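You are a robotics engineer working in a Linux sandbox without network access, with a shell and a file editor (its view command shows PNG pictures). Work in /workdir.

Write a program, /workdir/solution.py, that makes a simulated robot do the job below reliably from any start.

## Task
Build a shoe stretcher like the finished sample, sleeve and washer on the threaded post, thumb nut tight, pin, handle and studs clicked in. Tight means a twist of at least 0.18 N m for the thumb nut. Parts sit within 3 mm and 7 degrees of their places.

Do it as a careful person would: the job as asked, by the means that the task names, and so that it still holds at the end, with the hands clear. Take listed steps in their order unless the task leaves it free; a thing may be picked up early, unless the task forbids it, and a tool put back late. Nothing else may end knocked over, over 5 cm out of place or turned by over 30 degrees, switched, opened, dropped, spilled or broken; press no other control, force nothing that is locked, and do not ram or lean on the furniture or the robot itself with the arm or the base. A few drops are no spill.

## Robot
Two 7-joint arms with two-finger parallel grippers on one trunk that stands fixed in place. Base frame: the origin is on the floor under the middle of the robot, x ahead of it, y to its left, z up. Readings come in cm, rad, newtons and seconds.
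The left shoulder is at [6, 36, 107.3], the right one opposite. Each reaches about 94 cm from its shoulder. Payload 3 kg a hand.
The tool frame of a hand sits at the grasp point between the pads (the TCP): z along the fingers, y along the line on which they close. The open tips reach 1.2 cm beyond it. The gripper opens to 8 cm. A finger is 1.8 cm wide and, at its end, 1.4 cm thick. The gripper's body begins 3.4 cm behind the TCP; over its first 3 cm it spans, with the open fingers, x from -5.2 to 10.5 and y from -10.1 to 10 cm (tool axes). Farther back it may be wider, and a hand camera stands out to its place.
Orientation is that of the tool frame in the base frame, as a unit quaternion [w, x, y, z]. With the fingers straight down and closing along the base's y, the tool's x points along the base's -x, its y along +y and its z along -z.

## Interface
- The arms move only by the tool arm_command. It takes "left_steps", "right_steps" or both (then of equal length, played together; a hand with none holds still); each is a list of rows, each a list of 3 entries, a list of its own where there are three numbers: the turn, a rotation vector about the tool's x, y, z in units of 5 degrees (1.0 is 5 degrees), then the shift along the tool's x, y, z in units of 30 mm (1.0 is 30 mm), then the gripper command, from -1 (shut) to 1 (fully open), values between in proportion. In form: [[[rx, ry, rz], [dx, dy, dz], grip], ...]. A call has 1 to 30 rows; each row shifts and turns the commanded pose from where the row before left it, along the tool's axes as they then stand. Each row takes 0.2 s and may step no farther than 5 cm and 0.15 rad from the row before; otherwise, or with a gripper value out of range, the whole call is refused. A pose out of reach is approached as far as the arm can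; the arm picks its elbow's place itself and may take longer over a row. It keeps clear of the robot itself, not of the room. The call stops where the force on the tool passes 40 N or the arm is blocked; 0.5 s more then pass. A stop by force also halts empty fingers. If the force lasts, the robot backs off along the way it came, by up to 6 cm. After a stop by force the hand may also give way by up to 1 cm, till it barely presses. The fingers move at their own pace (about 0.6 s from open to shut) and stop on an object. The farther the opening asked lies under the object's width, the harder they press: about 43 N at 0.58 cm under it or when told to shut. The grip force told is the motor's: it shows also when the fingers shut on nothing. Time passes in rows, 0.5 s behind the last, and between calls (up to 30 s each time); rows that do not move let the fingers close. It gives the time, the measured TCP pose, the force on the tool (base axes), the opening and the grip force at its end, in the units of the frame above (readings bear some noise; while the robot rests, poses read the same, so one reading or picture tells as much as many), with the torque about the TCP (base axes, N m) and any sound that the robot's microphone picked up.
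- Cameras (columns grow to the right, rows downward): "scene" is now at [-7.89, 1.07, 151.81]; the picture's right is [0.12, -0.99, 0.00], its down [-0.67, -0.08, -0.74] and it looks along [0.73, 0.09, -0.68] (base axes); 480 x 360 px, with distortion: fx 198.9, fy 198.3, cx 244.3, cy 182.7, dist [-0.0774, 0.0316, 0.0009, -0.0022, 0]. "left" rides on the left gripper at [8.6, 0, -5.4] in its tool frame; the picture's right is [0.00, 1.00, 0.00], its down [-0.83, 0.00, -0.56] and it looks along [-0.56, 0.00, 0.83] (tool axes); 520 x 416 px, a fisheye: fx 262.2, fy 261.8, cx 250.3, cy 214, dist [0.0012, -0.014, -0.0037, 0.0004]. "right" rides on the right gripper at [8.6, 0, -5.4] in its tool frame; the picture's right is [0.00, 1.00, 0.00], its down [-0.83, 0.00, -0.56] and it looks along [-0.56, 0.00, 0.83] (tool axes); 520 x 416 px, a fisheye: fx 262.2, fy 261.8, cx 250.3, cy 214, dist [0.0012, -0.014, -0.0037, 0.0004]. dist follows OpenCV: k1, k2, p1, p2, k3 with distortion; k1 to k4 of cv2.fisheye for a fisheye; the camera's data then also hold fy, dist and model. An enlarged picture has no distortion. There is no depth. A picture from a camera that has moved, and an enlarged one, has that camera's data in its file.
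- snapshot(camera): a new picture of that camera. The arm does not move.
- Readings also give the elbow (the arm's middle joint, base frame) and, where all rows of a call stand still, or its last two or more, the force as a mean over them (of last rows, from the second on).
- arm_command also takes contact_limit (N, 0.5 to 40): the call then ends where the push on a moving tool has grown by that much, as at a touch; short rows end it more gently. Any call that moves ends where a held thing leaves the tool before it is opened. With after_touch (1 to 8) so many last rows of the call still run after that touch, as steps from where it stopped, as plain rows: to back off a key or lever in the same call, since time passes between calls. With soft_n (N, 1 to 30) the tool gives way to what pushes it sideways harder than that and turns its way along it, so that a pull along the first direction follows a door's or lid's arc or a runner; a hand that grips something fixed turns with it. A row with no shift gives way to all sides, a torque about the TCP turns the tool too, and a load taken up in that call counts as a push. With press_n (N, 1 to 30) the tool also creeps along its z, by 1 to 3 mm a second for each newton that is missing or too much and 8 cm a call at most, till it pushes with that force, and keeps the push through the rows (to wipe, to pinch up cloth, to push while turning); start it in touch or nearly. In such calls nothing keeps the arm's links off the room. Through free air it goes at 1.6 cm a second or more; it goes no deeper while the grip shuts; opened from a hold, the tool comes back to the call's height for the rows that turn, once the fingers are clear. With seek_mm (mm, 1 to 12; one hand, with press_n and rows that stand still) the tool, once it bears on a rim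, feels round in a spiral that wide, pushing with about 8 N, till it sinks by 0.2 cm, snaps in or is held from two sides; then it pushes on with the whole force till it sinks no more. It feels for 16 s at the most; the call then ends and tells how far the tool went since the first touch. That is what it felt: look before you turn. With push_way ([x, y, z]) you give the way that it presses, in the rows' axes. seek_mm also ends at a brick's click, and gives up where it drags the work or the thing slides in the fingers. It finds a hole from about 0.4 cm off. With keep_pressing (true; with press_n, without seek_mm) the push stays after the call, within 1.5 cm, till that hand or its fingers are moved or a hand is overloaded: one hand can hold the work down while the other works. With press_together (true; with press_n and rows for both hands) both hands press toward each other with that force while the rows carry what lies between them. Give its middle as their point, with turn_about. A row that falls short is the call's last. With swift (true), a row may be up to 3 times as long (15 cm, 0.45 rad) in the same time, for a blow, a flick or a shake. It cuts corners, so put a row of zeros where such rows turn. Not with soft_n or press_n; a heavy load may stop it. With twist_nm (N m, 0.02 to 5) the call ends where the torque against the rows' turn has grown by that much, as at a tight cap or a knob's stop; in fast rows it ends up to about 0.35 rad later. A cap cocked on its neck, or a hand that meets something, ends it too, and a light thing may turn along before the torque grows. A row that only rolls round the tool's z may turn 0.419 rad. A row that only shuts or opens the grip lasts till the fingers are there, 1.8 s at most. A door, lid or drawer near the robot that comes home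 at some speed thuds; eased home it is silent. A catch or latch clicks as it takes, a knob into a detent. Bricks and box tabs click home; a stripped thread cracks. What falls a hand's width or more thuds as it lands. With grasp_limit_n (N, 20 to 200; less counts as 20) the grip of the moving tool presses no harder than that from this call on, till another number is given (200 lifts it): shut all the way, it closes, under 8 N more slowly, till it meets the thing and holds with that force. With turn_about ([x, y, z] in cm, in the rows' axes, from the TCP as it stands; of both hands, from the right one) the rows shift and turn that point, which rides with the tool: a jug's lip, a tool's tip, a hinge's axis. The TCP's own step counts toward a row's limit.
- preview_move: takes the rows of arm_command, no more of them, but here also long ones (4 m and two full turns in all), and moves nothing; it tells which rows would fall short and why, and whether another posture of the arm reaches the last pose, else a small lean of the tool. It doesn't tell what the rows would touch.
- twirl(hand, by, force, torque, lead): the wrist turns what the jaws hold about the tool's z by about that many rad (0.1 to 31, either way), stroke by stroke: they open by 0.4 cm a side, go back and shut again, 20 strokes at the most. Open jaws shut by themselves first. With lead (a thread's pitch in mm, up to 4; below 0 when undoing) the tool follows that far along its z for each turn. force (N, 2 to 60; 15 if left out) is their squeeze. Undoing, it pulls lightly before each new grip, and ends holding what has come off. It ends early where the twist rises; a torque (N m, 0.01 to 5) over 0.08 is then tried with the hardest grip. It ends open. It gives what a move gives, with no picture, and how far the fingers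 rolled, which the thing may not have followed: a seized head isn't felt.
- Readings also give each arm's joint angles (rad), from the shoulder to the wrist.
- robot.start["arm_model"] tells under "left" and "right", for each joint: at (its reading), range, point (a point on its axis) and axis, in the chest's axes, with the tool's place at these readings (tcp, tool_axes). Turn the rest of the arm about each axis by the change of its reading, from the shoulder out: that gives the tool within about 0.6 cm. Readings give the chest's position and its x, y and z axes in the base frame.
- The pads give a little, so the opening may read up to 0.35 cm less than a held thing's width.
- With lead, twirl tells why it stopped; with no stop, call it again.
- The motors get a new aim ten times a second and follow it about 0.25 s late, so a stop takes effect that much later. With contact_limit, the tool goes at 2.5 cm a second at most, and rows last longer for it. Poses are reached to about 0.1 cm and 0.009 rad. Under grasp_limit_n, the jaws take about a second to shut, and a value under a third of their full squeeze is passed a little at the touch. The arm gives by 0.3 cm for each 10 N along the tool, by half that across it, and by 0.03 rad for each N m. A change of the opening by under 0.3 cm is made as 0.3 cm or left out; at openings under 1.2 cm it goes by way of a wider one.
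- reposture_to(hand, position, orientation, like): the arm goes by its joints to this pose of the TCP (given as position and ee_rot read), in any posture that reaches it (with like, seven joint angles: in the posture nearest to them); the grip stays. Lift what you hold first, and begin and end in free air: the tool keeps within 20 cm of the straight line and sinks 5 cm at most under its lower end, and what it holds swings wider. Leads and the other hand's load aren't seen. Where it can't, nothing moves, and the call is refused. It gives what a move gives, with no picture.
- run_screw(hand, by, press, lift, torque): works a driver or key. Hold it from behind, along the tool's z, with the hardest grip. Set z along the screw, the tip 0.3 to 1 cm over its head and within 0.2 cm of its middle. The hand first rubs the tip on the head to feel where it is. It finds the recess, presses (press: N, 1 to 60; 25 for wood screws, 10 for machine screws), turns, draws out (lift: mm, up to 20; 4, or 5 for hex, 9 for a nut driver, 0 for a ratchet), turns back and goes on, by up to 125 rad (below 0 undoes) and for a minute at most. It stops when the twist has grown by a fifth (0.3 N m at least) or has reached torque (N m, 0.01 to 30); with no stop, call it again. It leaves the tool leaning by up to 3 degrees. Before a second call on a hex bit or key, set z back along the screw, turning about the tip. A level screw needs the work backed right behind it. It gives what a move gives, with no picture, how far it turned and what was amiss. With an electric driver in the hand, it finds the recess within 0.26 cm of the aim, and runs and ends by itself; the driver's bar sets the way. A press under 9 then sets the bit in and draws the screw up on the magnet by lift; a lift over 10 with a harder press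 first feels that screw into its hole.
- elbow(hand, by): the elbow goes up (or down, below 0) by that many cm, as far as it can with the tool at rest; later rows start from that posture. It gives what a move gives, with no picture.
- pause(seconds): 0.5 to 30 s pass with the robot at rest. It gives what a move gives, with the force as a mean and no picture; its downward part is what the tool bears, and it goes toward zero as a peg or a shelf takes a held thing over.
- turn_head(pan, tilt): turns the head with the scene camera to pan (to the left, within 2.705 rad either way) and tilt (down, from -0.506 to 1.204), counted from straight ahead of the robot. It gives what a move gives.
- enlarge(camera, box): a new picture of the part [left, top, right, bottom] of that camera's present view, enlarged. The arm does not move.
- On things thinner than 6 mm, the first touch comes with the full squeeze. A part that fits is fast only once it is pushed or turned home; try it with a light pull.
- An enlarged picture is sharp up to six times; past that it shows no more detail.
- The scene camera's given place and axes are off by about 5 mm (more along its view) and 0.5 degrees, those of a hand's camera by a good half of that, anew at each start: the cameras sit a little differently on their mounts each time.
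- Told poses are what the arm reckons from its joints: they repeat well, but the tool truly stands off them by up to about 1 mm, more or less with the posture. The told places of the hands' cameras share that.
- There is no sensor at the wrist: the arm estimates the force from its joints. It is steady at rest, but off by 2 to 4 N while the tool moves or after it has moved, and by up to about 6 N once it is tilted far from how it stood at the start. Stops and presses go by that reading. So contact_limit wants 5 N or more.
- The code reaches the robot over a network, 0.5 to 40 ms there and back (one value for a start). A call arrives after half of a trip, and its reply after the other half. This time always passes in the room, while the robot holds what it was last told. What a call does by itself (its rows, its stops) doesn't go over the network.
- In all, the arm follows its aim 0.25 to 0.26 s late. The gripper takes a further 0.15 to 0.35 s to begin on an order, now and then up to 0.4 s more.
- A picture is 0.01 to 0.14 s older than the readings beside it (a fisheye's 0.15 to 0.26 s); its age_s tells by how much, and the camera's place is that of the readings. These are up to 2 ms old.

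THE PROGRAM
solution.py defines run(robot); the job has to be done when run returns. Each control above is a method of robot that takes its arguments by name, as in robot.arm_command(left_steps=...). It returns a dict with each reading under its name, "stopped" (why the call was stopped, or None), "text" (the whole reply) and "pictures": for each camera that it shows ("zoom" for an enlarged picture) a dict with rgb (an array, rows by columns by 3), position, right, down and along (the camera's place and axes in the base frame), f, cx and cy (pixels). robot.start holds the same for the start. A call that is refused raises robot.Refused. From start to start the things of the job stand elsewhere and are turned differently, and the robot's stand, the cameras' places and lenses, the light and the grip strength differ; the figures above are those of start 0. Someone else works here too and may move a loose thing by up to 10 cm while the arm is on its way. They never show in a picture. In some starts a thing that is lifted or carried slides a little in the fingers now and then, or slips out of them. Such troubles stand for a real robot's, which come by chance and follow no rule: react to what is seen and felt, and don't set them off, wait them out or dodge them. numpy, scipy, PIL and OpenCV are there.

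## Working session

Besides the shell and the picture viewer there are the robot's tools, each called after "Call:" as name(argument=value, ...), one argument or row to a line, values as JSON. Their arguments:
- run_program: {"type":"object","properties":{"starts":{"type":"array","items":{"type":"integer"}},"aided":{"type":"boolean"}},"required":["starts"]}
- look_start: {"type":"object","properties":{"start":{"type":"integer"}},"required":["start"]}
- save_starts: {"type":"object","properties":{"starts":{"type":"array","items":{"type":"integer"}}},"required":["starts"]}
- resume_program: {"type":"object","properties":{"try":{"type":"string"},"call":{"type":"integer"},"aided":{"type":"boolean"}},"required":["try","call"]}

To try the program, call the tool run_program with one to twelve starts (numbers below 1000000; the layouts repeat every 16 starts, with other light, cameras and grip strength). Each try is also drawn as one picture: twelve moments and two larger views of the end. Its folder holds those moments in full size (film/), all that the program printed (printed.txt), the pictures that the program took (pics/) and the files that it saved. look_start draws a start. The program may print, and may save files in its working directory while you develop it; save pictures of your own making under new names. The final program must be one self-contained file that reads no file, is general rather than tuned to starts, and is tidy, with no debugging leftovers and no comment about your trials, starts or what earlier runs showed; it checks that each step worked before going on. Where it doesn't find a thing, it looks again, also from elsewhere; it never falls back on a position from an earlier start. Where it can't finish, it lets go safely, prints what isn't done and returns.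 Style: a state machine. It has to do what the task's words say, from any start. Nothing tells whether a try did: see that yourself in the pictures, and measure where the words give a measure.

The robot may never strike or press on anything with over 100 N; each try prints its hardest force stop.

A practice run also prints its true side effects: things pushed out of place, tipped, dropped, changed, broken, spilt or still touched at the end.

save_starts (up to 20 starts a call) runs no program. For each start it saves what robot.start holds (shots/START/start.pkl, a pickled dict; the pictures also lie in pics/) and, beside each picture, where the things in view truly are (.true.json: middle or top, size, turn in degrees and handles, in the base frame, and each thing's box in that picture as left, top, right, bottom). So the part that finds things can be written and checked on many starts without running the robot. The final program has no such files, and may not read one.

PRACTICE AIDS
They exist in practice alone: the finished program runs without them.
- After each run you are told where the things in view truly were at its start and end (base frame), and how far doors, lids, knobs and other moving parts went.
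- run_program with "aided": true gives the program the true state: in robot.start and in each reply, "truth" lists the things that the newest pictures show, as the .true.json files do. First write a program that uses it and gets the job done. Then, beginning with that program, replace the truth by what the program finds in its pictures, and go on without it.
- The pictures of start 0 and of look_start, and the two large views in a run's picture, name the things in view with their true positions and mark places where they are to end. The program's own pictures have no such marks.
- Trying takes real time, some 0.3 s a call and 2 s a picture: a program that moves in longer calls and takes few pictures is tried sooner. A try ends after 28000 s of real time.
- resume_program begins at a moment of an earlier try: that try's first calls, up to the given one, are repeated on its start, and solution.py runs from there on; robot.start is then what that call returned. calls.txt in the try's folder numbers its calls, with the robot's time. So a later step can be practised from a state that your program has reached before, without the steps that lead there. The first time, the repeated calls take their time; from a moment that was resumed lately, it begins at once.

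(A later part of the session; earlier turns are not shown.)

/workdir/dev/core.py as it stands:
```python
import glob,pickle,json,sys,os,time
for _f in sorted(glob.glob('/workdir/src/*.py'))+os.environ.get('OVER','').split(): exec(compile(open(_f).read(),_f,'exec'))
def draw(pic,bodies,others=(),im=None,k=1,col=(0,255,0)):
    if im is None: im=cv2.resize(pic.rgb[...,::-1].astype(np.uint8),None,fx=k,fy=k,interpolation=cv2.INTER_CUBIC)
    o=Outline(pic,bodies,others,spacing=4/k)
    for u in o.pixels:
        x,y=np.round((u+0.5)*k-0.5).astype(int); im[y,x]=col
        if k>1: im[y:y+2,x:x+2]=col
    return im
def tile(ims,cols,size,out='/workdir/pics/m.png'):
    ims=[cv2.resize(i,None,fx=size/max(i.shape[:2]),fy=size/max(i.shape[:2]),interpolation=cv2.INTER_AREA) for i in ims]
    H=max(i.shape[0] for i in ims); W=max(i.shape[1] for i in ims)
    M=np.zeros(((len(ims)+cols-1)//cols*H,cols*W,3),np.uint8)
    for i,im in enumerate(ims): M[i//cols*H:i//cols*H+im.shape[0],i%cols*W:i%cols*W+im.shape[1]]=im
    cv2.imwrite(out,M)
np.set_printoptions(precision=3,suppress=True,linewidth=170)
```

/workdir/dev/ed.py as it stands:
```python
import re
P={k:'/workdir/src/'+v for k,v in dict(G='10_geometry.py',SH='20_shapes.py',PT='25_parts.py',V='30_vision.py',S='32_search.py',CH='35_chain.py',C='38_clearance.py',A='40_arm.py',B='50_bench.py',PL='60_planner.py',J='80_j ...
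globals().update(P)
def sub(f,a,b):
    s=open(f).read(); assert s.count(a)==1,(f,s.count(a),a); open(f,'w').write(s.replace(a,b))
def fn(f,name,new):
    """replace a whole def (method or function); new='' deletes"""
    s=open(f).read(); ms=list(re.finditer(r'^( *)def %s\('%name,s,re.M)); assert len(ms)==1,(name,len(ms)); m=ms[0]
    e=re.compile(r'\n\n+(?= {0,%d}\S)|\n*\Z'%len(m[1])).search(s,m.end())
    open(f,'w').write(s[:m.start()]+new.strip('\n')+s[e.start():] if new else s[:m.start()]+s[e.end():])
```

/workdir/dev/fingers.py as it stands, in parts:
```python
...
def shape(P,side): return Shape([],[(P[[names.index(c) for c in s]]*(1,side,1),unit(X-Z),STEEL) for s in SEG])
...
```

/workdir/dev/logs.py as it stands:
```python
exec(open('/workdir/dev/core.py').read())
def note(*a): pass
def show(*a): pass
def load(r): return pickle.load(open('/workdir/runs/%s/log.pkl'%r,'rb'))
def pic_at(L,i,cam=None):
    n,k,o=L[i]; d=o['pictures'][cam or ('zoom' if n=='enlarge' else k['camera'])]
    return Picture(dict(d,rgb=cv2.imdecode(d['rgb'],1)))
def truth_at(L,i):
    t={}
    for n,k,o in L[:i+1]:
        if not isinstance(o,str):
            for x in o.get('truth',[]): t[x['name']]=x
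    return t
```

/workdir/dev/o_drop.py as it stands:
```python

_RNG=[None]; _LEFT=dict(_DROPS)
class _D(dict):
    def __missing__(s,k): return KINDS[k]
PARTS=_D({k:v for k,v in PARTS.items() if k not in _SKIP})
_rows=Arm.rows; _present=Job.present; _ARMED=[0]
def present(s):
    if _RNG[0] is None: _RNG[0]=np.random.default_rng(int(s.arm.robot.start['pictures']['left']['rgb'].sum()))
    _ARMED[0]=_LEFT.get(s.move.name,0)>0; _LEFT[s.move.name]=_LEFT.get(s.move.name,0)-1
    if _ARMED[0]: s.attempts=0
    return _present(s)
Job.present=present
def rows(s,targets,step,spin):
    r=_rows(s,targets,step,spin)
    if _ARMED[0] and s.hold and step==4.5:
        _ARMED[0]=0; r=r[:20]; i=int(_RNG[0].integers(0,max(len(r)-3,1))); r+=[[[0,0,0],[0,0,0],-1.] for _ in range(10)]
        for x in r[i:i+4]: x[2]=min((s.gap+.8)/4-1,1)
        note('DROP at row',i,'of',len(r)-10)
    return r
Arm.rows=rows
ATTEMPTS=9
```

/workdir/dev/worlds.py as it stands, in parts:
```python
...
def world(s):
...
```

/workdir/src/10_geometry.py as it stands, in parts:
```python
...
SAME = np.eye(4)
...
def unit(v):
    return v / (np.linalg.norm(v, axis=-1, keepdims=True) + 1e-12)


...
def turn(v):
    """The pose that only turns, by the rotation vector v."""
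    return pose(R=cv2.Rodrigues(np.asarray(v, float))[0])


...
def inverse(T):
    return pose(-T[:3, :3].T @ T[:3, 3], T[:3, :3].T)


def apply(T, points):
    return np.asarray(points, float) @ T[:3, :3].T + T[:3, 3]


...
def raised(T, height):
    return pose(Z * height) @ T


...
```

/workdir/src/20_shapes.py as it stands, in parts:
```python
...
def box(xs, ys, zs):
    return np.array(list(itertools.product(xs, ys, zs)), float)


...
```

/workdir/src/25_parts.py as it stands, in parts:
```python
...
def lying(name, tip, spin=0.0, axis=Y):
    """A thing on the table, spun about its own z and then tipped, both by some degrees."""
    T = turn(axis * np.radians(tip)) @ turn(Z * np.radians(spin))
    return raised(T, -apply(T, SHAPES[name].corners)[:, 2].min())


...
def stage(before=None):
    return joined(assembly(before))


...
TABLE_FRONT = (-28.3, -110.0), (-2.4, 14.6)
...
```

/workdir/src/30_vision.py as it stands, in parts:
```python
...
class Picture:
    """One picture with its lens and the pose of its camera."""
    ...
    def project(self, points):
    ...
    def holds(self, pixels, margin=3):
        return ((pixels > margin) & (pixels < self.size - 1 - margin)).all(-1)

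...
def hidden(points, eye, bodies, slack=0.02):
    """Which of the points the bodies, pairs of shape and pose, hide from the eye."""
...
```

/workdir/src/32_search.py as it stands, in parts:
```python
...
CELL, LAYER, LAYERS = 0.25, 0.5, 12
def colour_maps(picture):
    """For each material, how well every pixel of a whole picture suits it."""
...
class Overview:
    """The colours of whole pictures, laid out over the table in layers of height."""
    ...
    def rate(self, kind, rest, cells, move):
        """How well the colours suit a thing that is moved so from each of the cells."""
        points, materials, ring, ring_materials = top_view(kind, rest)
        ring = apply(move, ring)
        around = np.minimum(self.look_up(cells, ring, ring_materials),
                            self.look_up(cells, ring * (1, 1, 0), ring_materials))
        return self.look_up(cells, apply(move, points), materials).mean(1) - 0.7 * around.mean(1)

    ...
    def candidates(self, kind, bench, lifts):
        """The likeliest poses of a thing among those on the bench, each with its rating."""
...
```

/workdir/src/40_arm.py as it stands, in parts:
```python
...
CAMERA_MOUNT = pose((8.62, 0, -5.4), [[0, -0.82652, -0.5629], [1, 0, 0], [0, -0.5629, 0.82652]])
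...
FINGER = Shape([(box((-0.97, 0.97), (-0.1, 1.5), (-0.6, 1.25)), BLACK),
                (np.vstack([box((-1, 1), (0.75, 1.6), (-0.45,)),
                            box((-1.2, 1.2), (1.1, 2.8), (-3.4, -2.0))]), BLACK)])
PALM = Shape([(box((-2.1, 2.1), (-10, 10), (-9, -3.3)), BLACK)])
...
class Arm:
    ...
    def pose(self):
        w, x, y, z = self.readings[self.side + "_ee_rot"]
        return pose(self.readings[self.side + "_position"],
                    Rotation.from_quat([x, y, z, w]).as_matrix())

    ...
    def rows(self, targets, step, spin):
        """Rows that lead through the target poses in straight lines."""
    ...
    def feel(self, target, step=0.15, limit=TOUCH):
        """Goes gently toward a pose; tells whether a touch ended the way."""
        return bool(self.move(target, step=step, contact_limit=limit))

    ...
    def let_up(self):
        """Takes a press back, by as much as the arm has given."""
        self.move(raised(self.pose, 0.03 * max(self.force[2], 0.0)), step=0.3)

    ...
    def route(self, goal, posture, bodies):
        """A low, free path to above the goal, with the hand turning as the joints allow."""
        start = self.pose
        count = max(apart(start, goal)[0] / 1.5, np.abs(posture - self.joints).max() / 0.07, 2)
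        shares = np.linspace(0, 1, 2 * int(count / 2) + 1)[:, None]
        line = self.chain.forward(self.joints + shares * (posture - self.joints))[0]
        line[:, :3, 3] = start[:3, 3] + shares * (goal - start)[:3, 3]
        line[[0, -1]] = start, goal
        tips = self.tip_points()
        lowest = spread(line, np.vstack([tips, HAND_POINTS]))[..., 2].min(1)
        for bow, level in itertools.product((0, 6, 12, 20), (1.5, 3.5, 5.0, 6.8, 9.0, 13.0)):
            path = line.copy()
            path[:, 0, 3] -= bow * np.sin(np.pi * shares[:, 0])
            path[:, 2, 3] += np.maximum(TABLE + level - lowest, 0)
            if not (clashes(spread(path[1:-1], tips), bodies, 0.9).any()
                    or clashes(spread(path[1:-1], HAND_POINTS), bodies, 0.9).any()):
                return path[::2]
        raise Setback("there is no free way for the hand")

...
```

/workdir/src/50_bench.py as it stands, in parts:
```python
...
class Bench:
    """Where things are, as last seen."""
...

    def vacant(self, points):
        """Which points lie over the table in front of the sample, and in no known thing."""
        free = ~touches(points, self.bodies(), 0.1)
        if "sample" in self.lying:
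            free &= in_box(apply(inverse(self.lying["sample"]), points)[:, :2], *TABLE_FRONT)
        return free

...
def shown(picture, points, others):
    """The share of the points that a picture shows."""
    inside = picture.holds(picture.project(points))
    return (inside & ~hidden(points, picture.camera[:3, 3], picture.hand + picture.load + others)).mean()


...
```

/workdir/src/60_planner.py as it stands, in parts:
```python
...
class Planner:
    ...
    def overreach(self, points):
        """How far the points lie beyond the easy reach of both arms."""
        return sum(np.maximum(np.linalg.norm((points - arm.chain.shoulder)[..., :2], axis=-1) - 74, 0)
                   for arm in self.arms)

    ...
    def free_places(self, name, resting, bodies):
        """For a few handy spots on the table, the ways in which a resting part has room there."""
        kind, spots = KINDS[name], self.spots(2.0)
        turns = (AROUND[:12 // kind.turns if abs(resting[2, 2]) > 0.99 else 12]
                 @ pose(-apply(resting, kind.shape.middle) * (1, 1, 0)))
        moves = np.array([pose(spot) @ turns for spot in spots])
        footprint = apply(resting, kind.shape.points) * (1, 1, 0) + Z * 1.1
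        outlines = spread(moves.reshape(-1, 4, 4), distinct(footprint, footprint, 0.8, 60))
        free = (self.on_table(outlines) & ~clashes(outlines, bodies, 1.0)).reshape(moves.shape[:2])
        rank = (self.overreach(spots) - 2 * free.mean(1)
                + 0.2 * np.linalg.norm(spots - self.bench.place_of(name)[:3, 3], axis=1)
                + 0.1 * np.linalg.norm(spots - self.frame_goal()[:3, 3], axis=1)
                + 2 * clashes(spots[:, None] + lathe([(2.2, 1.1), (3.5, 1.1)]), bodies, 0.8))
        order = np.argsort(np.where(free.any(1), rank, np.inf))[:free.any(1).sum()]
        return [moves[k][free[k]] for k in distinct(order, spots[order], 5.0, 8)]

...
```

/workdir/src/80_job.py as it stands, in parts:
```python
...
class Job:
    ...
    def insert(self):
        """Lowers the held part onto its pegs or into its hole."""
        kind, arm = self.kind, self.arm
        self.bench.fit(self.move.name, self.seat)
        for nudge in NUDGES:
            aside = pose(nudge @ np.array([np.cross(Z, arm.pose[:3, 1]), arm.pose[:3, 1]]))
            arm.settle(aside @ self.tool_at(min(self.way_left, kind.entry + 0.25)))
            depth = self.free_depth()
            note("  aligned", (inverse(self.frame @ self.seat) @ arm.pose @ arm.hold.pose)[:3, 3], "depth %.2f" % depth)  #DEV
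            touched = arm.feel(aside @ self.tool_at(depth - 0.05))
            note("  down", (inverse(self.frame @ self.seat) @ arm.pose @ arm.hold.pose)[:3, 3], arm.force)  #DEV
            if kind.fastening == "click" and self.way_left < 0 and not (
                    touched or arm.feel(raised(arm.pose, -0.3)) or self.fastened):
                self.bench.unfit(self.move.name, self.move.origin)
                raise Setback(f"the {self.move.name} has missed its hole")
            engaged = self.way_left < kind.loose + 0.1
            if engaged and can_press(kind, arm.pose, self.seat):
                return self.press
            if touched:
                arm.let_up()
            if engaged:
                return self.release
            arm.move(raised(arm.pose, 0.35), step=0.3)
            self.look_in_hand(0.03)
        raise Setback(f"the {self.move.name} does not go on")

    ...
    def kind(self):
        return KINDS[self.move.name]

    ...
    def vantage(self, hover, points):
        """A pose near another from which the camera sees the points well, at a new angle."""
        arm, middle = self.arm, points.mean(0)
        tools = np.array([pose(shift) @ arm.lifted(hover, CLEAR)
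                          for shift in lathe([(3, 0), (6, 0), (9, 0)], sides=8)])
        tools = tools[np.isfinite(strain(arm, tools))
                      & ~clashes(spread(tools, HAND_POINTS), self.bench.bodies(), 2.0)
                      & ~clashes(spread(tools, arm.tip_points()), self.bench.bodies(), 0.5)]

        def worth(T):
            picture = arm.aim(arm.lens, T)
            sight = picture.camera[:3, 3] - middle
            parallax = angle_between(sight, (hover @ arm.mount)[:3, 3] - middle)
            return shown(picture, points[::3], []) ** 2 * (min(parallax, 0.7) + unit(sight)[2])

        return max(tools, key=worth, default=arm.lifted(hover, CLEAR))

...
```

```bash
cd /workdir; ls runs/029_start39/pics | head -24 | tr '\n' ' '; grep -n "left the tool" runs/029_start*/calls.txt | cut -c1-250; head -c 600 runs/029_start38/calls.txt; cat dev/hooks.py
```

```text
000_left.json 000_left.png 000_right.json 000_right.png 000_scene.json 000_scene.png 003_left.json 003_left.png 004_zoom.json 004_zoom.png 007_zoom.json 007_zoom.png 008_zoom.json 008_zoom.png 012_right.json 012_right.png 013_zoom.json 013_zoom.png 016_zoom.json 016_zoom.png 017_zoom.json 017_zoom.png 022_left.json 022_left.png 1 1.5 s arm_command
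2 2.5 s pause
3 2.6 s snapshot
4 2.6 s enlarge
5 4.0 s arm_command
6 5.0 s pause
7 5.0 s enlarge
8 5.1 s enlarge
9 6.6 s arm_command
10 7.7 s pause
11 7.7 s snapshot
12 7.7 s enlarge
13 9.1 s arm_command
14 10.1 s pause
15 10.1 s enlarge
16 10.2 s enlarge
17 13.7 s arm_command
18 15.0 s arm_command
19 16.0 s pause
20 16.0 s snapshot
21 17.0 s enlarge
22 18.9 s arm_command
23 23.6 s arm_command
24 24.6 s pause
25 24.6 s snapshot
26 25.6 s pause
27 25.7 s snapshot
28 25.7 s enlarge
29 26.8 s enlarge
30 27.0 s enlarge
31 27.2 s enlarge
32 27.4 s enlarge
33 27.4 s enlarge
34 27import pickle, time, traceback
np.set_printoptions(precision=2, suppress=True, linewidth=200)
_B=time.time(); _LOG=[]; _N=[0]; _T=[0]; _LINES=[]; _S=[0]
def note(*a):
    _LINES.append('[%d %.0fs] '%(_N[0],_T[0])+' '.join(str(x) for x in a))
def show(name,sights,T):
    ims=[]
    for pic,bodies,others in sights:
        im=pic.rgb[...,::-1].astype(np.uint8).copy()
        for u in Outline(pic,placed(T,bodies),others,spacing=5).pixels:
            x,y=np.round(u).astype(int); im[y,x]=(0,255,0); im[y,x+1]=(0,255,0)
        ims.append(cv2.resize(im,(520,520)))
    cv2.imwrite('o_%03d_%s.jpg'%(_N[0],name.replace(' ','')),np.hstack(ims),[1,92])
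class Spy:
    def __init__(s,r): s.r=r; s.start=r.start; s.Refused=r.Refused; s.truth={}; s.keep(r.start); _LOG.append(('start',{},s.pack(r.start))); s.last=''
    def keep(s,o):
        for t in o.get('truth',[]): s.truth[t['name']]=t
    def pack(s,o): return dict(o,pictures={c:dict(p,rgb=cv2.imencode('.jpg',p['rgb'],[1,97])[1]) for c,p in o.get('pictures',{}).items()})
    def __getattr__(s,n):
        def f(**k):
            _N[0]+=1
            if time.time()-_B>2300: raise RuntimeError('too long')
            try: o=getattr(s.r,n)(**k)
            except s.Refused as e: note('REFUSED',n,e); _LOG.append((n,k,str(e))); raise
            _LOG.append((n,k,s.pack(o))); s.keep(o); _T[0]=o.get('time',_T[0])
            if n not in('enlarge','snapshot','preview_move'):
                x=[l.split(';')[0].replace('the force on the tool changed by as much as was asked','touch') for l in o['text'].split('\n') if not l.startswith(('time','left_','right_','chest','head','stops so far')) and 'joints allow' not in l]
                if x: note('  >',' | '.join(x))
            return o
        return f
_run=run
def run(robot):
    t=time.time()
    try: _run(Spy(robot))
    except Exception: note(traceback.format_exc()); print(traceback.format_exc()[-600:])
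    note('real %.0f s, cpu %.0f s'%(time.time()-t,time.process_time()))
    open('notes.txt','w').write('\n'.join(_LINES)+'\n'); pickle.dump(_LOG,open('log.pkl','wb')); print(_LINES[-1])
```

View /workdir/runs/029_start38/film.png

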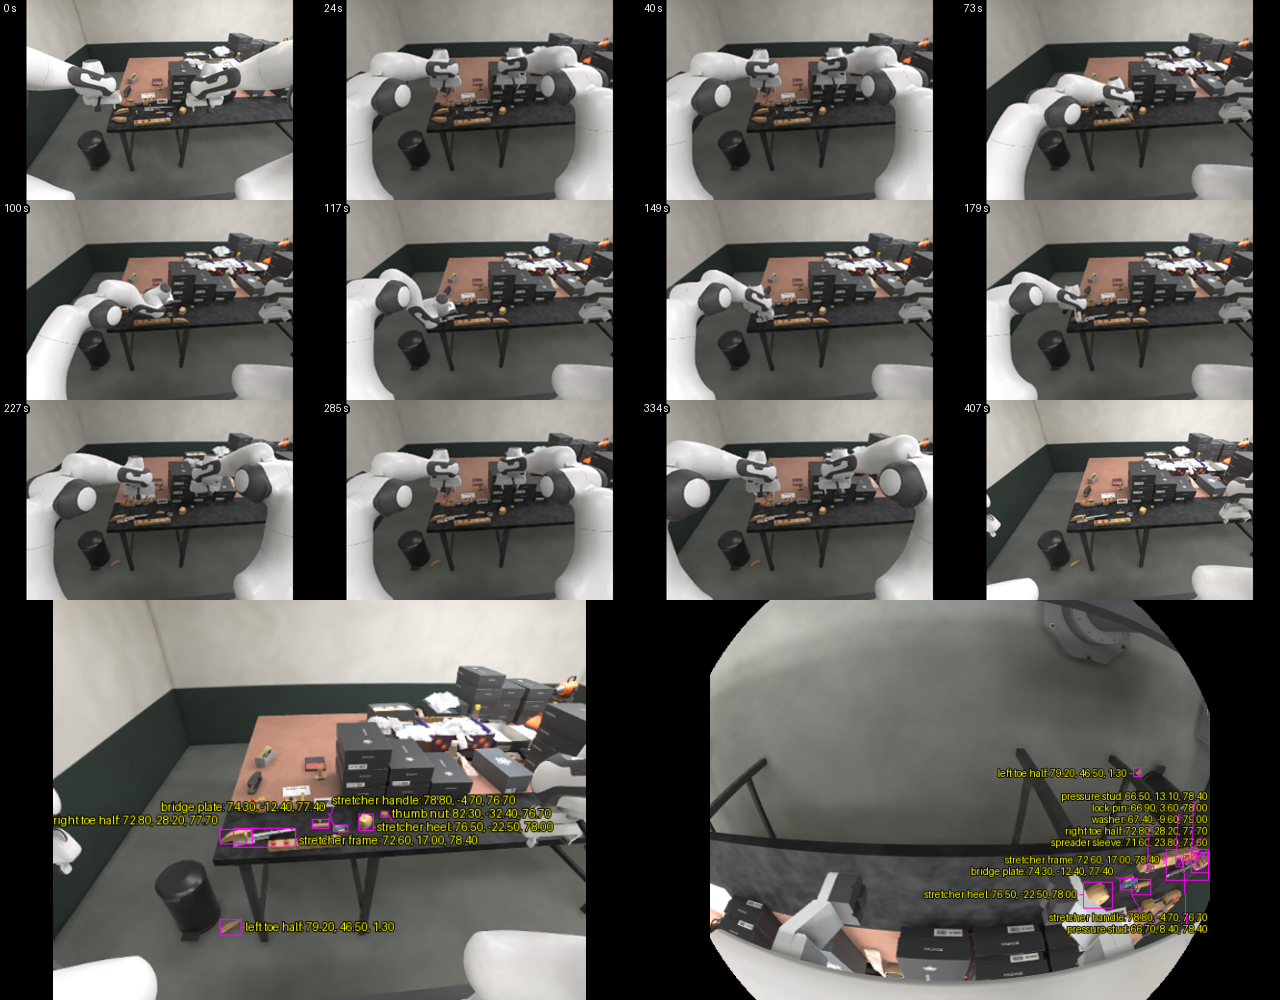

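```bash
cd /workdir && ls runs/029_start39/pics | grep png | sed -n 12,60p | tr '\n' ' '; cat runs/029_start39/pics/023_zoom.json | tr -d '\n '; echo; sed -n 1,45p src/30_vision.py; sed -n 1,146p src/32_search.py; python3 - <<'E'
import cv2,numpy as np,glob
fs=sorted(glob.glob('/workdir/runs/029_start39/pics/*.png'))[11:14]
cv2.imwrite('/workdir/pics/m.png',np.hstack([cv2.resize(i,(int(i.shape[1]*416/i.shape[0]),416)) for i in map(cv2.imread,fs)]))
E
```

```text
022_left.png 023_zoom.png 027_left.png 028_zoom.png 029_zoom.png 030_zoom.png 031_zoom.png 032_zoom.png 033_zoom.png 037_left.png 040_left.png 044_left.png 045_zoom.png 049_left.png 052_left.png 053_zoom.png 057_left.png 058_zoom.png 059_zoom.png 060_zoom.png 061_zoom.png 065_left.png 070_left.png 071_zoom.png 074_left.png 075_zoom.png 079_left.png 082_left.png 086_left.png 087_zoom.png 090_left.png 094_left.png 095_zoom.png 098_left.png 099_zoom.png 101_zoom.png 102_zoom.png 103_zoom.png 106_left.png 111_left.png 115_left.png 116_zoom.png 117_zoom.png 118_zoom.png 119_zoom.png 120_zoom.png 121_zoom.png 125_left.png 128_left.png {"position":[51.34,17.95,113.35],"right":[-0.0002,1.0,-0.0005],"down":[0.8264,0.0005,0.563],"along":[0.563,-0.0003,-0.8264],"f":566.1,"cx":471.4,"cy":232.3,"age_s":0.243}
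# ---------------------------------------------------------------- pictures

WAYS = 10
RIGID_PLAY, LOOSE_PLAY = 0.007, 0.035   # how far edges stray in one body, and among parts put together


class Picture:
    """One picture with its lens and the pose of its camera."""

    OPPONENT = np.array([[0.33, 0.40, 0.27], [0.55, 0.25, -0.80], [0.5, -0.5, 0.0]], np.float32)

    def __init__(self, data):
        axes = Rotation.from_matrix(np.array([data["right"], data["down"], data["along"]]).T)
        self.camera = pose(data["position"], axes.as_matrix())
        self.tool, self.hand, self.load = None, [], []
        self.focal = np.array([data["f"], data.get("fy", data["f"])])
        self.centre = np.array([data["cx"], data["cy"]])
        self.fisheye = data["dist"] if data.get("model") == "fisheye" else None
        self.rgb = np.asarray(data["rgb"], np.float32)
        self.size = np.array(self.rgb.shape[1::-1])
        self.tones = cv2.GaussianBlur(self.rgb @ self.OPPONENT.T, (0, 0), 0.8)

    def project(self, points):
        q = (points - self.camera[:3, 3]) @ self.camera[:3, :3]
        if self.fisheye is None:
            return q[..., :2] / np.maximum(q[..., 2:], 0.1) * self.focal + self.centre
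        off = np.linalg.norm(q[..., :2], axis=-1, keepdims=True) + 1e-9
        angle = np.arctan2(off, q[..., 2:])
        bent = angle * np.polyval([*self.fisheye[::-1], 1], np.minimum(angle, 1.3) ** 2)
        return q[..., :2] / off * bent * self.focal + self.centre

    def holds(self, pixels, margin=3):
        return ((pixels > margin) & (pixels < self.size - 1 - margin)).all(-1)

    def scale(self, point):
        """Pixels to the centimetre at a point."""
        return self.focal[0] / np.linalg.norm(point - self.camera[:3, 3])

    def edge_distance(self):
        """For each way that an edge may run, every pixel's distance from such an edge."""
        gx, gy = (cv2.Sobel(self.tones, -1, dx, 1 - dx) / 8 for dx in (1, 0))
        xx, xy, yy = (gx * gx).sum(2), (gx * gy).sum(2), (gy * gy).sum(2)
        slope, angle = np.sqrt(xx + yy), 0.5 * np.arctan2(2 * xy, xx - yy)
        floor = 0.8 + 2.5 * np.percentile(slope[::3, ::3], 35)
# ---------------------------------------------------------------- search by colour

CELL, LAYER, LAYERS = 0.25, 0.5, 12


def colour_maps(picture):
    """For each material, how well every pixel of a whole picture suits it."""
    rgb = cv2.GaussianBlur(picture.rgb, (0, 0), 0.7)
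    width, height = picture.size
    palm = np.median(rgb[-10:, width // 3:-width // 3], axis=(0, 1))
    r, g, b = np.moveaxis(rgb * palm.mean() / palm + 4, 2, 0)
    table = np.percentile(g[20:height // 2, width // 5:-width // 5], 40)

    def over(value, low, high):
        return np.clip((value - low) / (high - low), 0, 1)

    hue = (g - b) / np.maximum(r - b, 1)
    warm = over(1 - b / r, 0.12, 0.24) * over(hue, 0.33, 0.45) * over(r / table, 0.8, 1.2)
    warm = np.maximum(warm, 0.9 * over(np.minimum(r, g) / np.percentile(r, 99.95), 0.82, 0.9))
    red = over(1 - g / r, 0.35, 0.48) * over(hue, 0.33, 0.2)
    blue = over(1 - r / b, 0.2, 0.32)
    grey = over(np.abs(r - b) / np.maximum(r, b), 0.26, 0.14)
    return np.stack([warm, warm, red, blue, grey * over(g / table, 1.35, 1.9),
                     grey * over(g / table, 2.4, 1.7)], 2).astype(np.float32)


@functools.lru_cache(maxsize=None)
def top_view(kind, rest):
    """Points on the upper side of a resting thing with their materials and weights,
    and points round it with the material that should not show there."""
    corners = apply(kind.lies[rest], kind.shape.corners)
    low, high = corners.min(0), corners.max(0)
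    grid = np.stack(np.meshgrid(np.arange(low[0] - 0.9, high[0] + 1, 0.2),
                                np.arange(low[1] - 0.9, high[1] + 1, 0.2),
                                np.arange(high[2], low[2] - 0.1, -0.1), indexing="ij"), 3)
    solid = kind.shape.probe(apply(inverse(kind.lies[rest]), grid.reshape(-1, 3)), 0.04)
    solid = solid.reshape(grid.shape[:3])
    first = (*np.indices(solid.shape[:2]), (solid >= 0).argmax(2))
    filled = solid[first] >= 0
    points, materials = grid[first][filled], solid[first][filled]
    away = cv2.distanceTransform(np.uint8(~filled), cv2.DIST_L2, 3)
    random = np.random.default_rng(0)
    ring = random.permutation(grid[first][(away > 2.2) & (away < 3.3)])[:40]
    distances = np.linalg.norm(ring[:, None, :2] - points[:, :2], axis=2)
    ring[:, 2] = (points[:, 2] * (distances < 2)).max(1)
    rarity = np.bincount(materials)[materials] ** -0.5
    chosen = random.choice(len(points), 70, p=rarity / rarity.sum())
    telling = materials != BLACK
    return points[chosen], materials[chosen], ring, materials[telling][distances[:, telling].argmin(1)]


def paint(picture, bodies):
    """For each material, the pixels of the picture that the bodies cover with it."""
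    masks = np.zeros((BLACK + 1, *picture.rgb.shape[:2]), np.uint8)
    for shape, T in bodies:
        for k, (corners, _, material) in enumerate(shape.solids):
            pixels = picture.project(apply(T, np.vstack([corners, shape.points[shape.owners == k]])))
            outline = cv2.convexHull(pixels.round().astype(np.int32))
            cv2.fillConvexPoly(masks[material], outline, 1)
            cv2.polylines(masks[material], [outline], True, 1, 2)
    masks[[WOOD, BRASS]] = masks[WOOD] | masks[BRASS]
    return masks > 0


class Overview:
    """The colours of whole pictures, laid out over the table in layers of height."""

    def __init__(self, pictures):
        eyes = np.array([picture.camera[:2, 3] for picture in pictures])
        self.origin = eyes.min(0) - (22, 40)
        xs, ys = (np.arange(a, b, CELL) for a, b in zip(self.origin, eyes.max(0) + (46, 40)))
        heights = TABLE + LAYER * np.arange(LAYERS)
        grid = np.stack(np.meshgrid(heights, xs, ys, indexing="ij"), 3)[..., [1, 2, 0]]
        self.layers = np.zeros(grid.shape[:3] + (BLACK + 1,), np.float32)
        self.views = []
        for picture in pictures:
            pixels = picture.project(grid).astype(np.float32)
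            lens = np.zeros(picture.rgb.shape[:2], np.float32)
            cv2.circle(lens, picture.centre.astype(int).tolist(), int(picture.focal[0]), 1, -1)
            weight = (30 / np.linalg.norm(grid - picture.camera[:3, 3], axis=3)) ** 8
            lens[paint(picture, picture.hand + picture.load).any(0)] = 0
            weight *= sample(lens, pixels) * picture.holds(pixels, 0)
            self.views.append((picture, colour_maps(picture), pixels, weight))

    def lay_out(self, materials, known):
        """Fills the layers for some materials. Known bodies never count against a
        material, as they may hide it, nor for their own."""
        self.layers[:] = 0
        total = 1e-9 + sum(view[3] for view in self.views)
        for picture, colours, pixels, weight in self.views:
            covered = paint(picture, known)
            for material in materials:
                image = colours[..., material].copy()
                image[covered[material] | (covered.any(0) & (image < 0.4))] = 0.4
                self.layers[..., material] += sample(image, pixels) * weight / total

    def look_up(self, cells, points, materials):
        """The layers' values at points that are counted from each of the cells."""
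        steps = np.round(points / (CELL, CELL, LAYER)).astype(int)
        strides = np.array(self.layers.strides) // self.layers.itemsize
        offsets = steps[:, :2] @ strides[1:3] + np.clip(steps[:, 2], 0, LAYERS - 1) * strides[0]
        return self.layers.take((cells @ strides[1:3])[:, None] + offsets + materials, mode="clip")

    def rate(self, kind, rest, cells, move):
        """How well the colours suit a thing that is moved so from each of the cells."""
        points, materials, ring, ring_materials = top_view(kind, rest)
        ring = apply(move, ring)
        around = np.minimum(self.look_up(cells, ring, ring_materials),
                            self.look_up(cells, ring * (1, 1, 0), ring_materials))
        return self.look_up(cells, apply(move, points), materials).mean(1) - 0.7 * around.mean(1)

    def placements(self, kind, rest, lift, bench):
        """Ratings and poses for a thing that rests in one way, so high above the table."""
        points, materials, _, _ = top_view(kind, rest)
        main = np.bincount(materials[materials != BLACK]).argmax()
        own = points[materials == main]
        anchor = own[np.linalg.norm(own - own.mean(0), axis=1).argmin()] + Z * lift
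        stride = 1 if kind.shape.radius < 3 else 2
        layer = self.layers[min(round(anchor[2] / LAYER), LAYERS - 1), ::stride, ::stride, main]
        cells = np.argwhere(layer > 0.41) * stride
        places = np.column_stack([self.origin + cells * CELL, np.full(len(cells), TABLE)])
        free = bench.vacant(places + Z * (anchor[2] - 0.05))
        if lift:
            free &= touches(places + Z * lift, bench.bodies(), kind.shape.radius / 2)
        cells, places = cells[free], places[free]
        period = 2 * np.pi / (kind.turns if abs(kind.lies[rest][2, 2]) > 0.99 else 1)
        for yaw in np.arange(0, period, min(0.6 / kind.shape.radius, 0.27)):
            move = flat(0, 0, lift, yaw) @ pose(-anchor * (1, 1, 0))
            rating = self.rate(kind, rest, cells, move)
            for k in np.argsort(-rating)[:60]:
                if rating[k] > 0.33:
                    yield rating[k], pose(places[k]) @ move @ kind.lies[rest]

    def candidates(self, kind, bench, lifts):
        """The likeliest poses of a thing among those on the bench, each with its rating."""
        self.lay_out({material for _, _, material in kind.shape.solids}, bench.bodies("backdrop"))
        reach, result = 0.5 * min(kind.shape.radius, 4), []
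        for rest in range(len(kind.lies)):
            found = [entry for lift in lifts for entry in self.placements(kind, rest, lift, bench)]
            found.sort(key=lambda entry: -entry[0])
            marks = np.array([np.hstack([apply(T, kind.shape.middle), reach * T[:3, 2],
                                         reach * (kind.turns < 3) * T[:3, 0]]) for _, T in found])
            result += [found[k] for k in distinct(np.arange(len(found)), marks, 1.1, 2 + 6 // len(kind.lies))]
        return sorted(result, key=lambda entry: -entry[0])
```

View /workdir/pics/m.png

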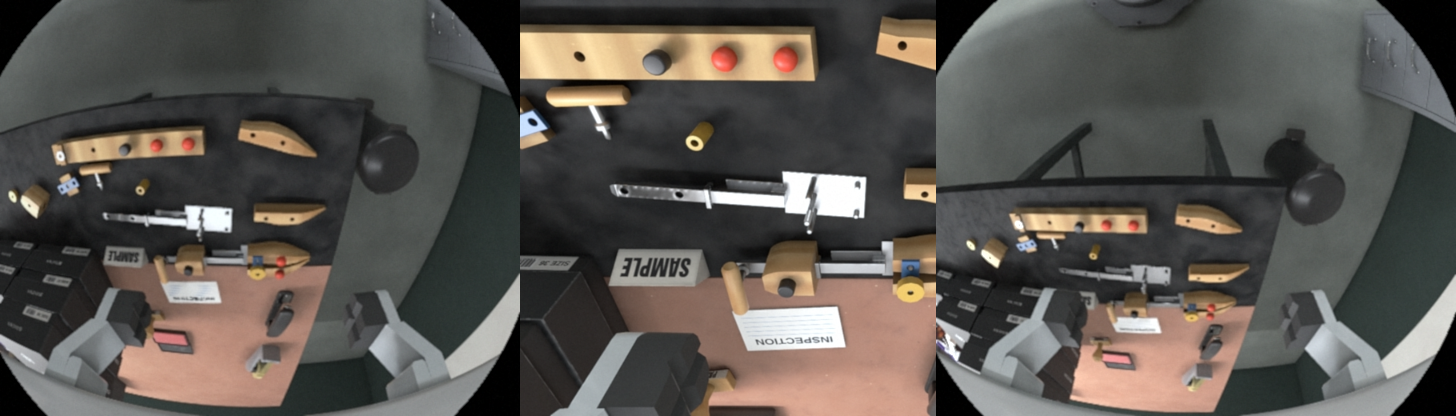

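```bash
cd /workdir && cat > dev/filepic.py <<'E'
import json
def filepic(path):
    d=json.load(open(path+'.json')); p=Picture(dict(d,rgb=cv2.imread(path+'.png')[...,::-1])); p.tool=T=p.camera@inverse(CAMERA_MOUNT)
    p.hand=[(PALM,T)]+[(FINGER,T@turn(Z*a)@pose(Y*4)) for a in(0,np.pi)]
    return p
E
python3 - <<'E'
exec(open('/workdir/dev/logs.py').read()); exec(open('/workdir/dev/filepic.py').read())
import glob
ims=[]
for r,S in (('39',(86,19.5)),('33',(86,9.5)),('38',(91,19.5)),('42',(71,9.5)),('44',(76,19.5)),('47',(71,14.5))):
    f=sorted(glob.glob('runs/029_start%s/pics/*_left.png'%r))[2][:-4]
    p=filepic(f); c=colour_maps(p); o=Overview([p]); cand=o.candidates(stage(),Bench(),(0,))
    cell=np.round((np.array(S)-o.origin)/CELL).astype(int)
    rgb=cv2.GaussianBlur(p.rgb,(0,0),1.5); palm=np.median(rgb[-10:,173:-173],axis=(0,1))
    def col(q):
        u,v=p.project(np.array(q)).round().astype(int); r,g,b=rgb[min(v,415),u]*palm.mean()/palm+4; return '%.2f/%.2f'%(1-b/r,(g-b)/(r-b))
    print(r,f[-8:],palm,'desk',col((S[0]+9,S[1]-2,76)),col((S[0]+4,S[1]+8,76)),'wood',col((S[0]-1.5,S[1]-12.5,80)),'true %.2f'%o.rate(stage(),0,cell[None],SAME)[0],[('%.2f'%a,T[:2,3].round().tolist()) for a,T in cand[:3]])
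    if r in('39','33'): ims.append(np.uint8(255*c[...,[3,4,0]]))
cv2.imwrite('pics/m.png',np.hstack(ims))
E
```

```text
39 022_left [48.215 56.079 53.582] desk 0.37/0.12 0.42/0.29 wood 0.46/0.35 true 0.40 [('0.34', [78.0, 6.0]), ('0.33', [77.0, 9.0])]
33 023_left [141.735 143.944 145.083] desk 0.32/0.26 0.34/0.32 wood 0.37/0.49 true 0.45 [('0.68', [85.0, 9.0]), ('0.54', [84.0, 10.0]), ('0.52', [84.0, 11.0])]
38 023_left [165.649 157.497 151.597] desk 0.30/0.27 0.35/0.50 wood 0.36/0.55 true 0.69 [('0.73', [91.0, 19.0]), ('0.60', [90.0, 19.0]), ('0.52', [90.0, 19.0])]
42 022_left [155.296 149.259 143.404] desk 0.31/0.25 0.30/0.26 wood 0.34/0.48 true 0.76 [('0.68', [71.0, 9.0]), ('0.46', [71.0, 10.0]), ('0.46', [69.0, 10.0])]
44 023_left [167.079 170.619 172.444] desk 0.29/0.31 0.32/0.34 wood 0.36/0.54 true 0.81 [('0.78', [76.0, 19.0]), ('0.64', [75.0, 19.0]), ('0.48', [77.0, 20.0])]
47 022_left [159.995 149.175 141.287] desk 0.32/0.34 0.34/0.37 wood 0.38/0.53 true 0.78 [('0.61', [71.0, 14.0]), ('0.53', [72.0, 15.0]), ('0.48', [70.0, 14.0])]
```

View /workdir/pics/m.png

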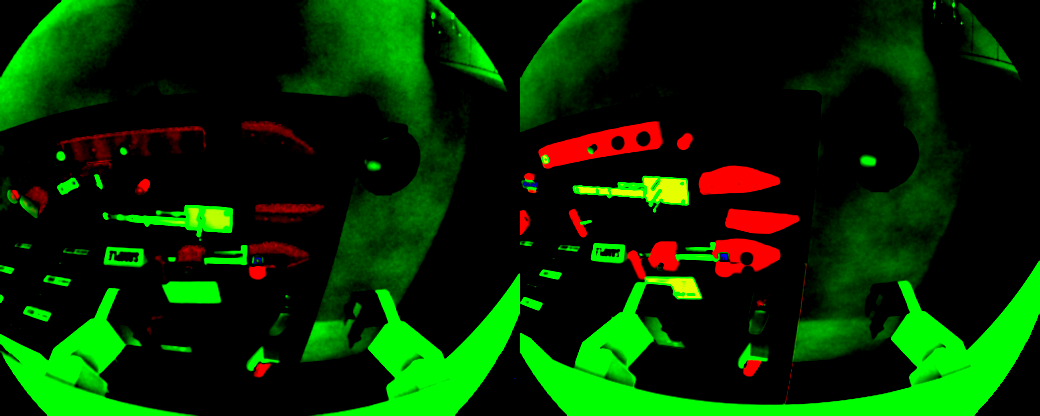

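```bash
cd /workdir && cat > dev/t_wb.py <<'E'
exec(open('/workdir/dev/logs.py').read()); exec(open('/workdir/dev/filepic.py').read()); exec(open('/workdir/dev/worlds.py').read())
import glob
seen=set(); rows=[]
def palm(rgb): return np.median(rgb[-10:,173:-173],axis=(0,1))
def none(rgb): return np.ones(3)
def greys(power,sat):
    def f(rgb):
        px=rgb.reshape(-1,3); top=px.max(1); w=((np.ptp(px,axis=1)<sat*top)&(top<245))*(top/255)**power
        return w@px/w.sum()
    return f
M={'palm':palm,'none':none,'g2':greys(2,.22),'g4':greys(4,.22),'g8':greys(8,.22),'g8b':greys(8,.17)}
for d in sorted(glob.glob('runs/02*_start*'))[::-1]:
    k=int(d.split('start')[1])
    if k in seen: continue
    fl=sorted(glob.glob(d+'/pics/*_left.png'))[2:4]+sorted(glob.glob(d+'/pics/*_right.png'))[2:3]
    if len(fl)<3: continue
    seen.add(k); W=world(k%16)
    for f in fl:
        p=filepic(f[:-4]); rgb=cv2.GaussianBlur(p.rgb,(0,0),.7)
        def col(P):
            uv=p.project(P); uv=uv[p.holds(uv)&~hidden(P,p.camera[:3,3],p.hand)].round().astype(int)
            return np.median(rgb[uv[:,1],uv[:,0]],0) if len(uv) else np.full(3,np.nan)
        wood=col(apply(W['peg block'],box((-9,-4.5,1,2,7,8),(-1,1),[2.2]))); desk=col(apply(W['sample'],box((8,10,20),(-2,0,2),[0])))
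        row=[]
        for m in M.values():
            w=m(rgb)
            for c in(wood,desk):
                r,g,b=c*w.mean()/w+4; row+=[1-b/r,(g-b)/(r-b)]
        rows.append((k,f[-12:-4],row))
A=np.array([r[2] for r in rows]).reshape(len(rows),-1,4); print(len(seen),len(rows))
np.set_printoptions(precision=2)
for j,m in enumerate(M): print('%5s'%m,'wood sat',np.nanpercentile(A[:,j,0],(0,5,50,100)),'hue',np.nanpercentile(A[:,j,1],(0,5,50,95,100)),'desk hue',np.nanpercentile(A[:,j,3],(5,50,90,95)))
E
python3 dev/t_wb.py 2>&1 | tail -8
```

```text
29 87
 palm wood sat [0.29 0.32 0.38 0.44] hue [0.35 0.51 0.56 0.67 0.78] desk hue [0.24 0.27 0.3  0.31]
 none wood sat [0.26 0.33 0.41 0.49] hue [0.5  0.53 0.57 0.68 0.83] desk hue [0.26 0.31 0.35 0.36]
   g2 wood sat [0.28 0.33 0.39 0.43] hue [0.5  0.51 0.55 0.65 0.78] desk hue [0.24 0.26 0.29 0.31]
   g4 wood sat [0.28 0.33 0.39 0.43] hue [0.5  0.52 0.56 0.66 0.78] desk hue [0.25 0.27 0.3  0.32]
   g8 wood sat [0.27 0.33 0.39 0.43] hue [0.5  0.53 0.56 0.67 0.78] desk hue [0.26 0.28 0.31 0.33]
  g8b wood sat [0.28 0.34 0.39 0.43] hue [0.5  0.53 0.56 0.66 0.78] desk hue [0.26 0.28 0.31 0.33]
```

```bash
cd /workdir && python3 - <<'E'
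exec(open('dev/ed.py').read())
sub(S,'''    palm = np.median(rgb[-10:, width // 3:-width // 3], axis=(0, 1))
    r, g, b = np.moveaxis(rgb * palm.mean() / palm + 4, 2, 0)
''','''    greys = rgb[(np.ptp(rgb, axis=2) < 0.22 * rgb.max(2)) & (rgb.max(2) < 245)]
    white = np.average(greys, 0, greys.max(1) ** 4)
    r, g, b = np.moveaxis(rgb * white.mean() / white + 4, 2, 0)
''')
sub(B,'''    def vacant(self, points):''','''    def brink(self, points, width):
        """How far the points lie in a strip along the table's open edges, or beyond it."""
        x, y, _ = apply(inverse(self.lying["sample"]), points).T
        return np.maximum(width - np.minimum(x - TABLE_FRONT[0][0], TABLE_FRONT[1][1] - y), 0)

    def vacant(self, points):''')
sub(J,'''        """A pose near another from which the camera sees the points well, at a new angle."""''','''        """A pose near another from which the camera sees the points well, at a new angle.
        What the hand holds stays over the table."""''')
sub(J,'''            return shown(picture, points[::3], []) ** 2 * (min(parallax, 0.7) + unit(sight)[2])''','''            risk = self.bench.brink(apply(T @ arm.hold.pose, self.kind.shape.middle), 7.0) if arm.hold else 0
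            return shown(picture, points[::3], []) ** 2 * (min(parallax, 0.7) + unit(sight)[2]) - 0.15 * risk''')
sub(A,'itertools.product((0, 6, 12, 20),','itertools.product((0, 3, 6, 12, 20),')
sub(PL,'rank = (self.overreach(spots) - 2 * free.mean(1)','rank = (self.overreach(spots) + 0.3 * self.bench.brink(spots, 7.0) - 2 * free.mean(1)')
E
ls runs/029_start44/pics | grep -E "(left|right).png" | tr '\n' ' '; ls runs/029_start44/pics | grep png | awk -F_ '$1>470 && $1<560 {printf "%s ",$1}'
```

```text
000_left.png 000_right.png 003_left.png 012_right.png 023_left.png 029_left.png 031_right.png 273_left.png 275_right.png 555_left.png 557_right.png 474 478 482 487 491 499 504 507 515 519 522 523 533 538 542 555 557 558 559 
```

```bash
cd /workdir && cat > dev/pp.py <<'E'
"""pp.py size cols run n n n: tile raw pictures"""
import sys,glob,cv2,numpy as np
size,cols=int(sys.argv[1]),int(sys.argv[2]); ims=[]
for n in sys.argv[4:]:
    t=cv2.resize(cv2.imread(glob.glob('/workdir/runs/%s/pics/%03d_*.png'%(sys.argv[3],int(n)))[0]),(size,size),interpolation=cv2.INTER_AREA); cv2.putText(t,n,(3,14),0,.5,(0,255,255)); ims.append(t)
ims+=[ims[0]*0]*(-len(ims)%cols)
cv2.imwrite('/workdir/pics/m.png',np.vstack([np.hstack(ims[i:i+cols]) for i in range(0,len(ims),cols)]))
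E
python3 dev/pp.py 300 4 029_start44 519 522 523 533 538 542
```

```text
(no output)
```

View /workdir/pics/m.png

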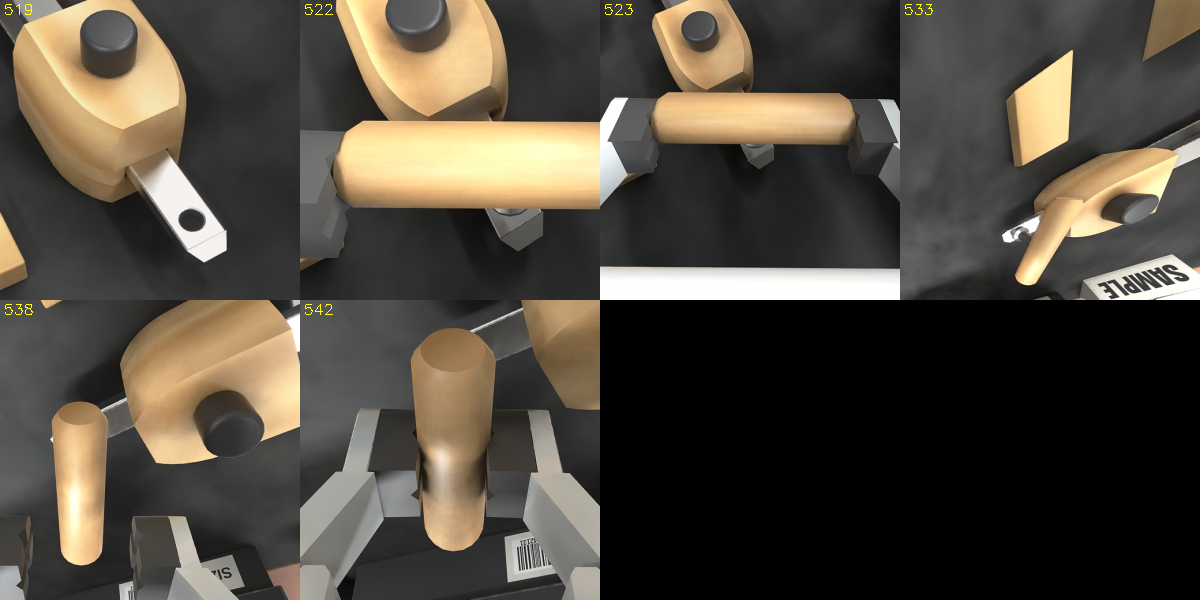

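```bash
cd /workdir && python3 - <<'E'
exec(open('dev/ed.py').read())
sub(J,'''            if kind.fastening == "click" and self.way_left < 0 and not (
                    touched or arm.feel(raised(arm.pose, -0.3)) or self.fastened):
''','''            if kind.fastening == "click" and self.way_left < 0 and not touched:
                arm.feel(raised(arm.pose, -0.4))
                arm.let_up()
            if self.way_left < -0.33:
''')
E
cat dev/o_A.py; python3 build.py dev; python3 dev/mock.py -q 6 | cut -c1-200; python3 dev/replay.py 025_start25 | tail -3 | cut -c1-200; python3 build.py dev dev/o_A.py dev/o_drop.py
```

```text
_SKIP=('heel','pin','handle','right stud','left stud'); _DROPS={'sleeve':1,'right toe':1,'left toe':1,'bridge':1,'washer':1,'nut':1}
2396 lines
6  ok 399s cpu 22  site here 1220.2 Ltoe:L4>65,-16 frame:L67>72,24 handl:R7>78,-7
025_start25 sample .92, sample .99, peg block .98, frame .92, right toe .00, left toe .99, heel .96, bridge .97, rest block .00, right stud .00, left stud .00, handle .82, nut .99, sleeve .97, pin .08
2419 lines
UNKNOWN ATTR {'integers'}
```

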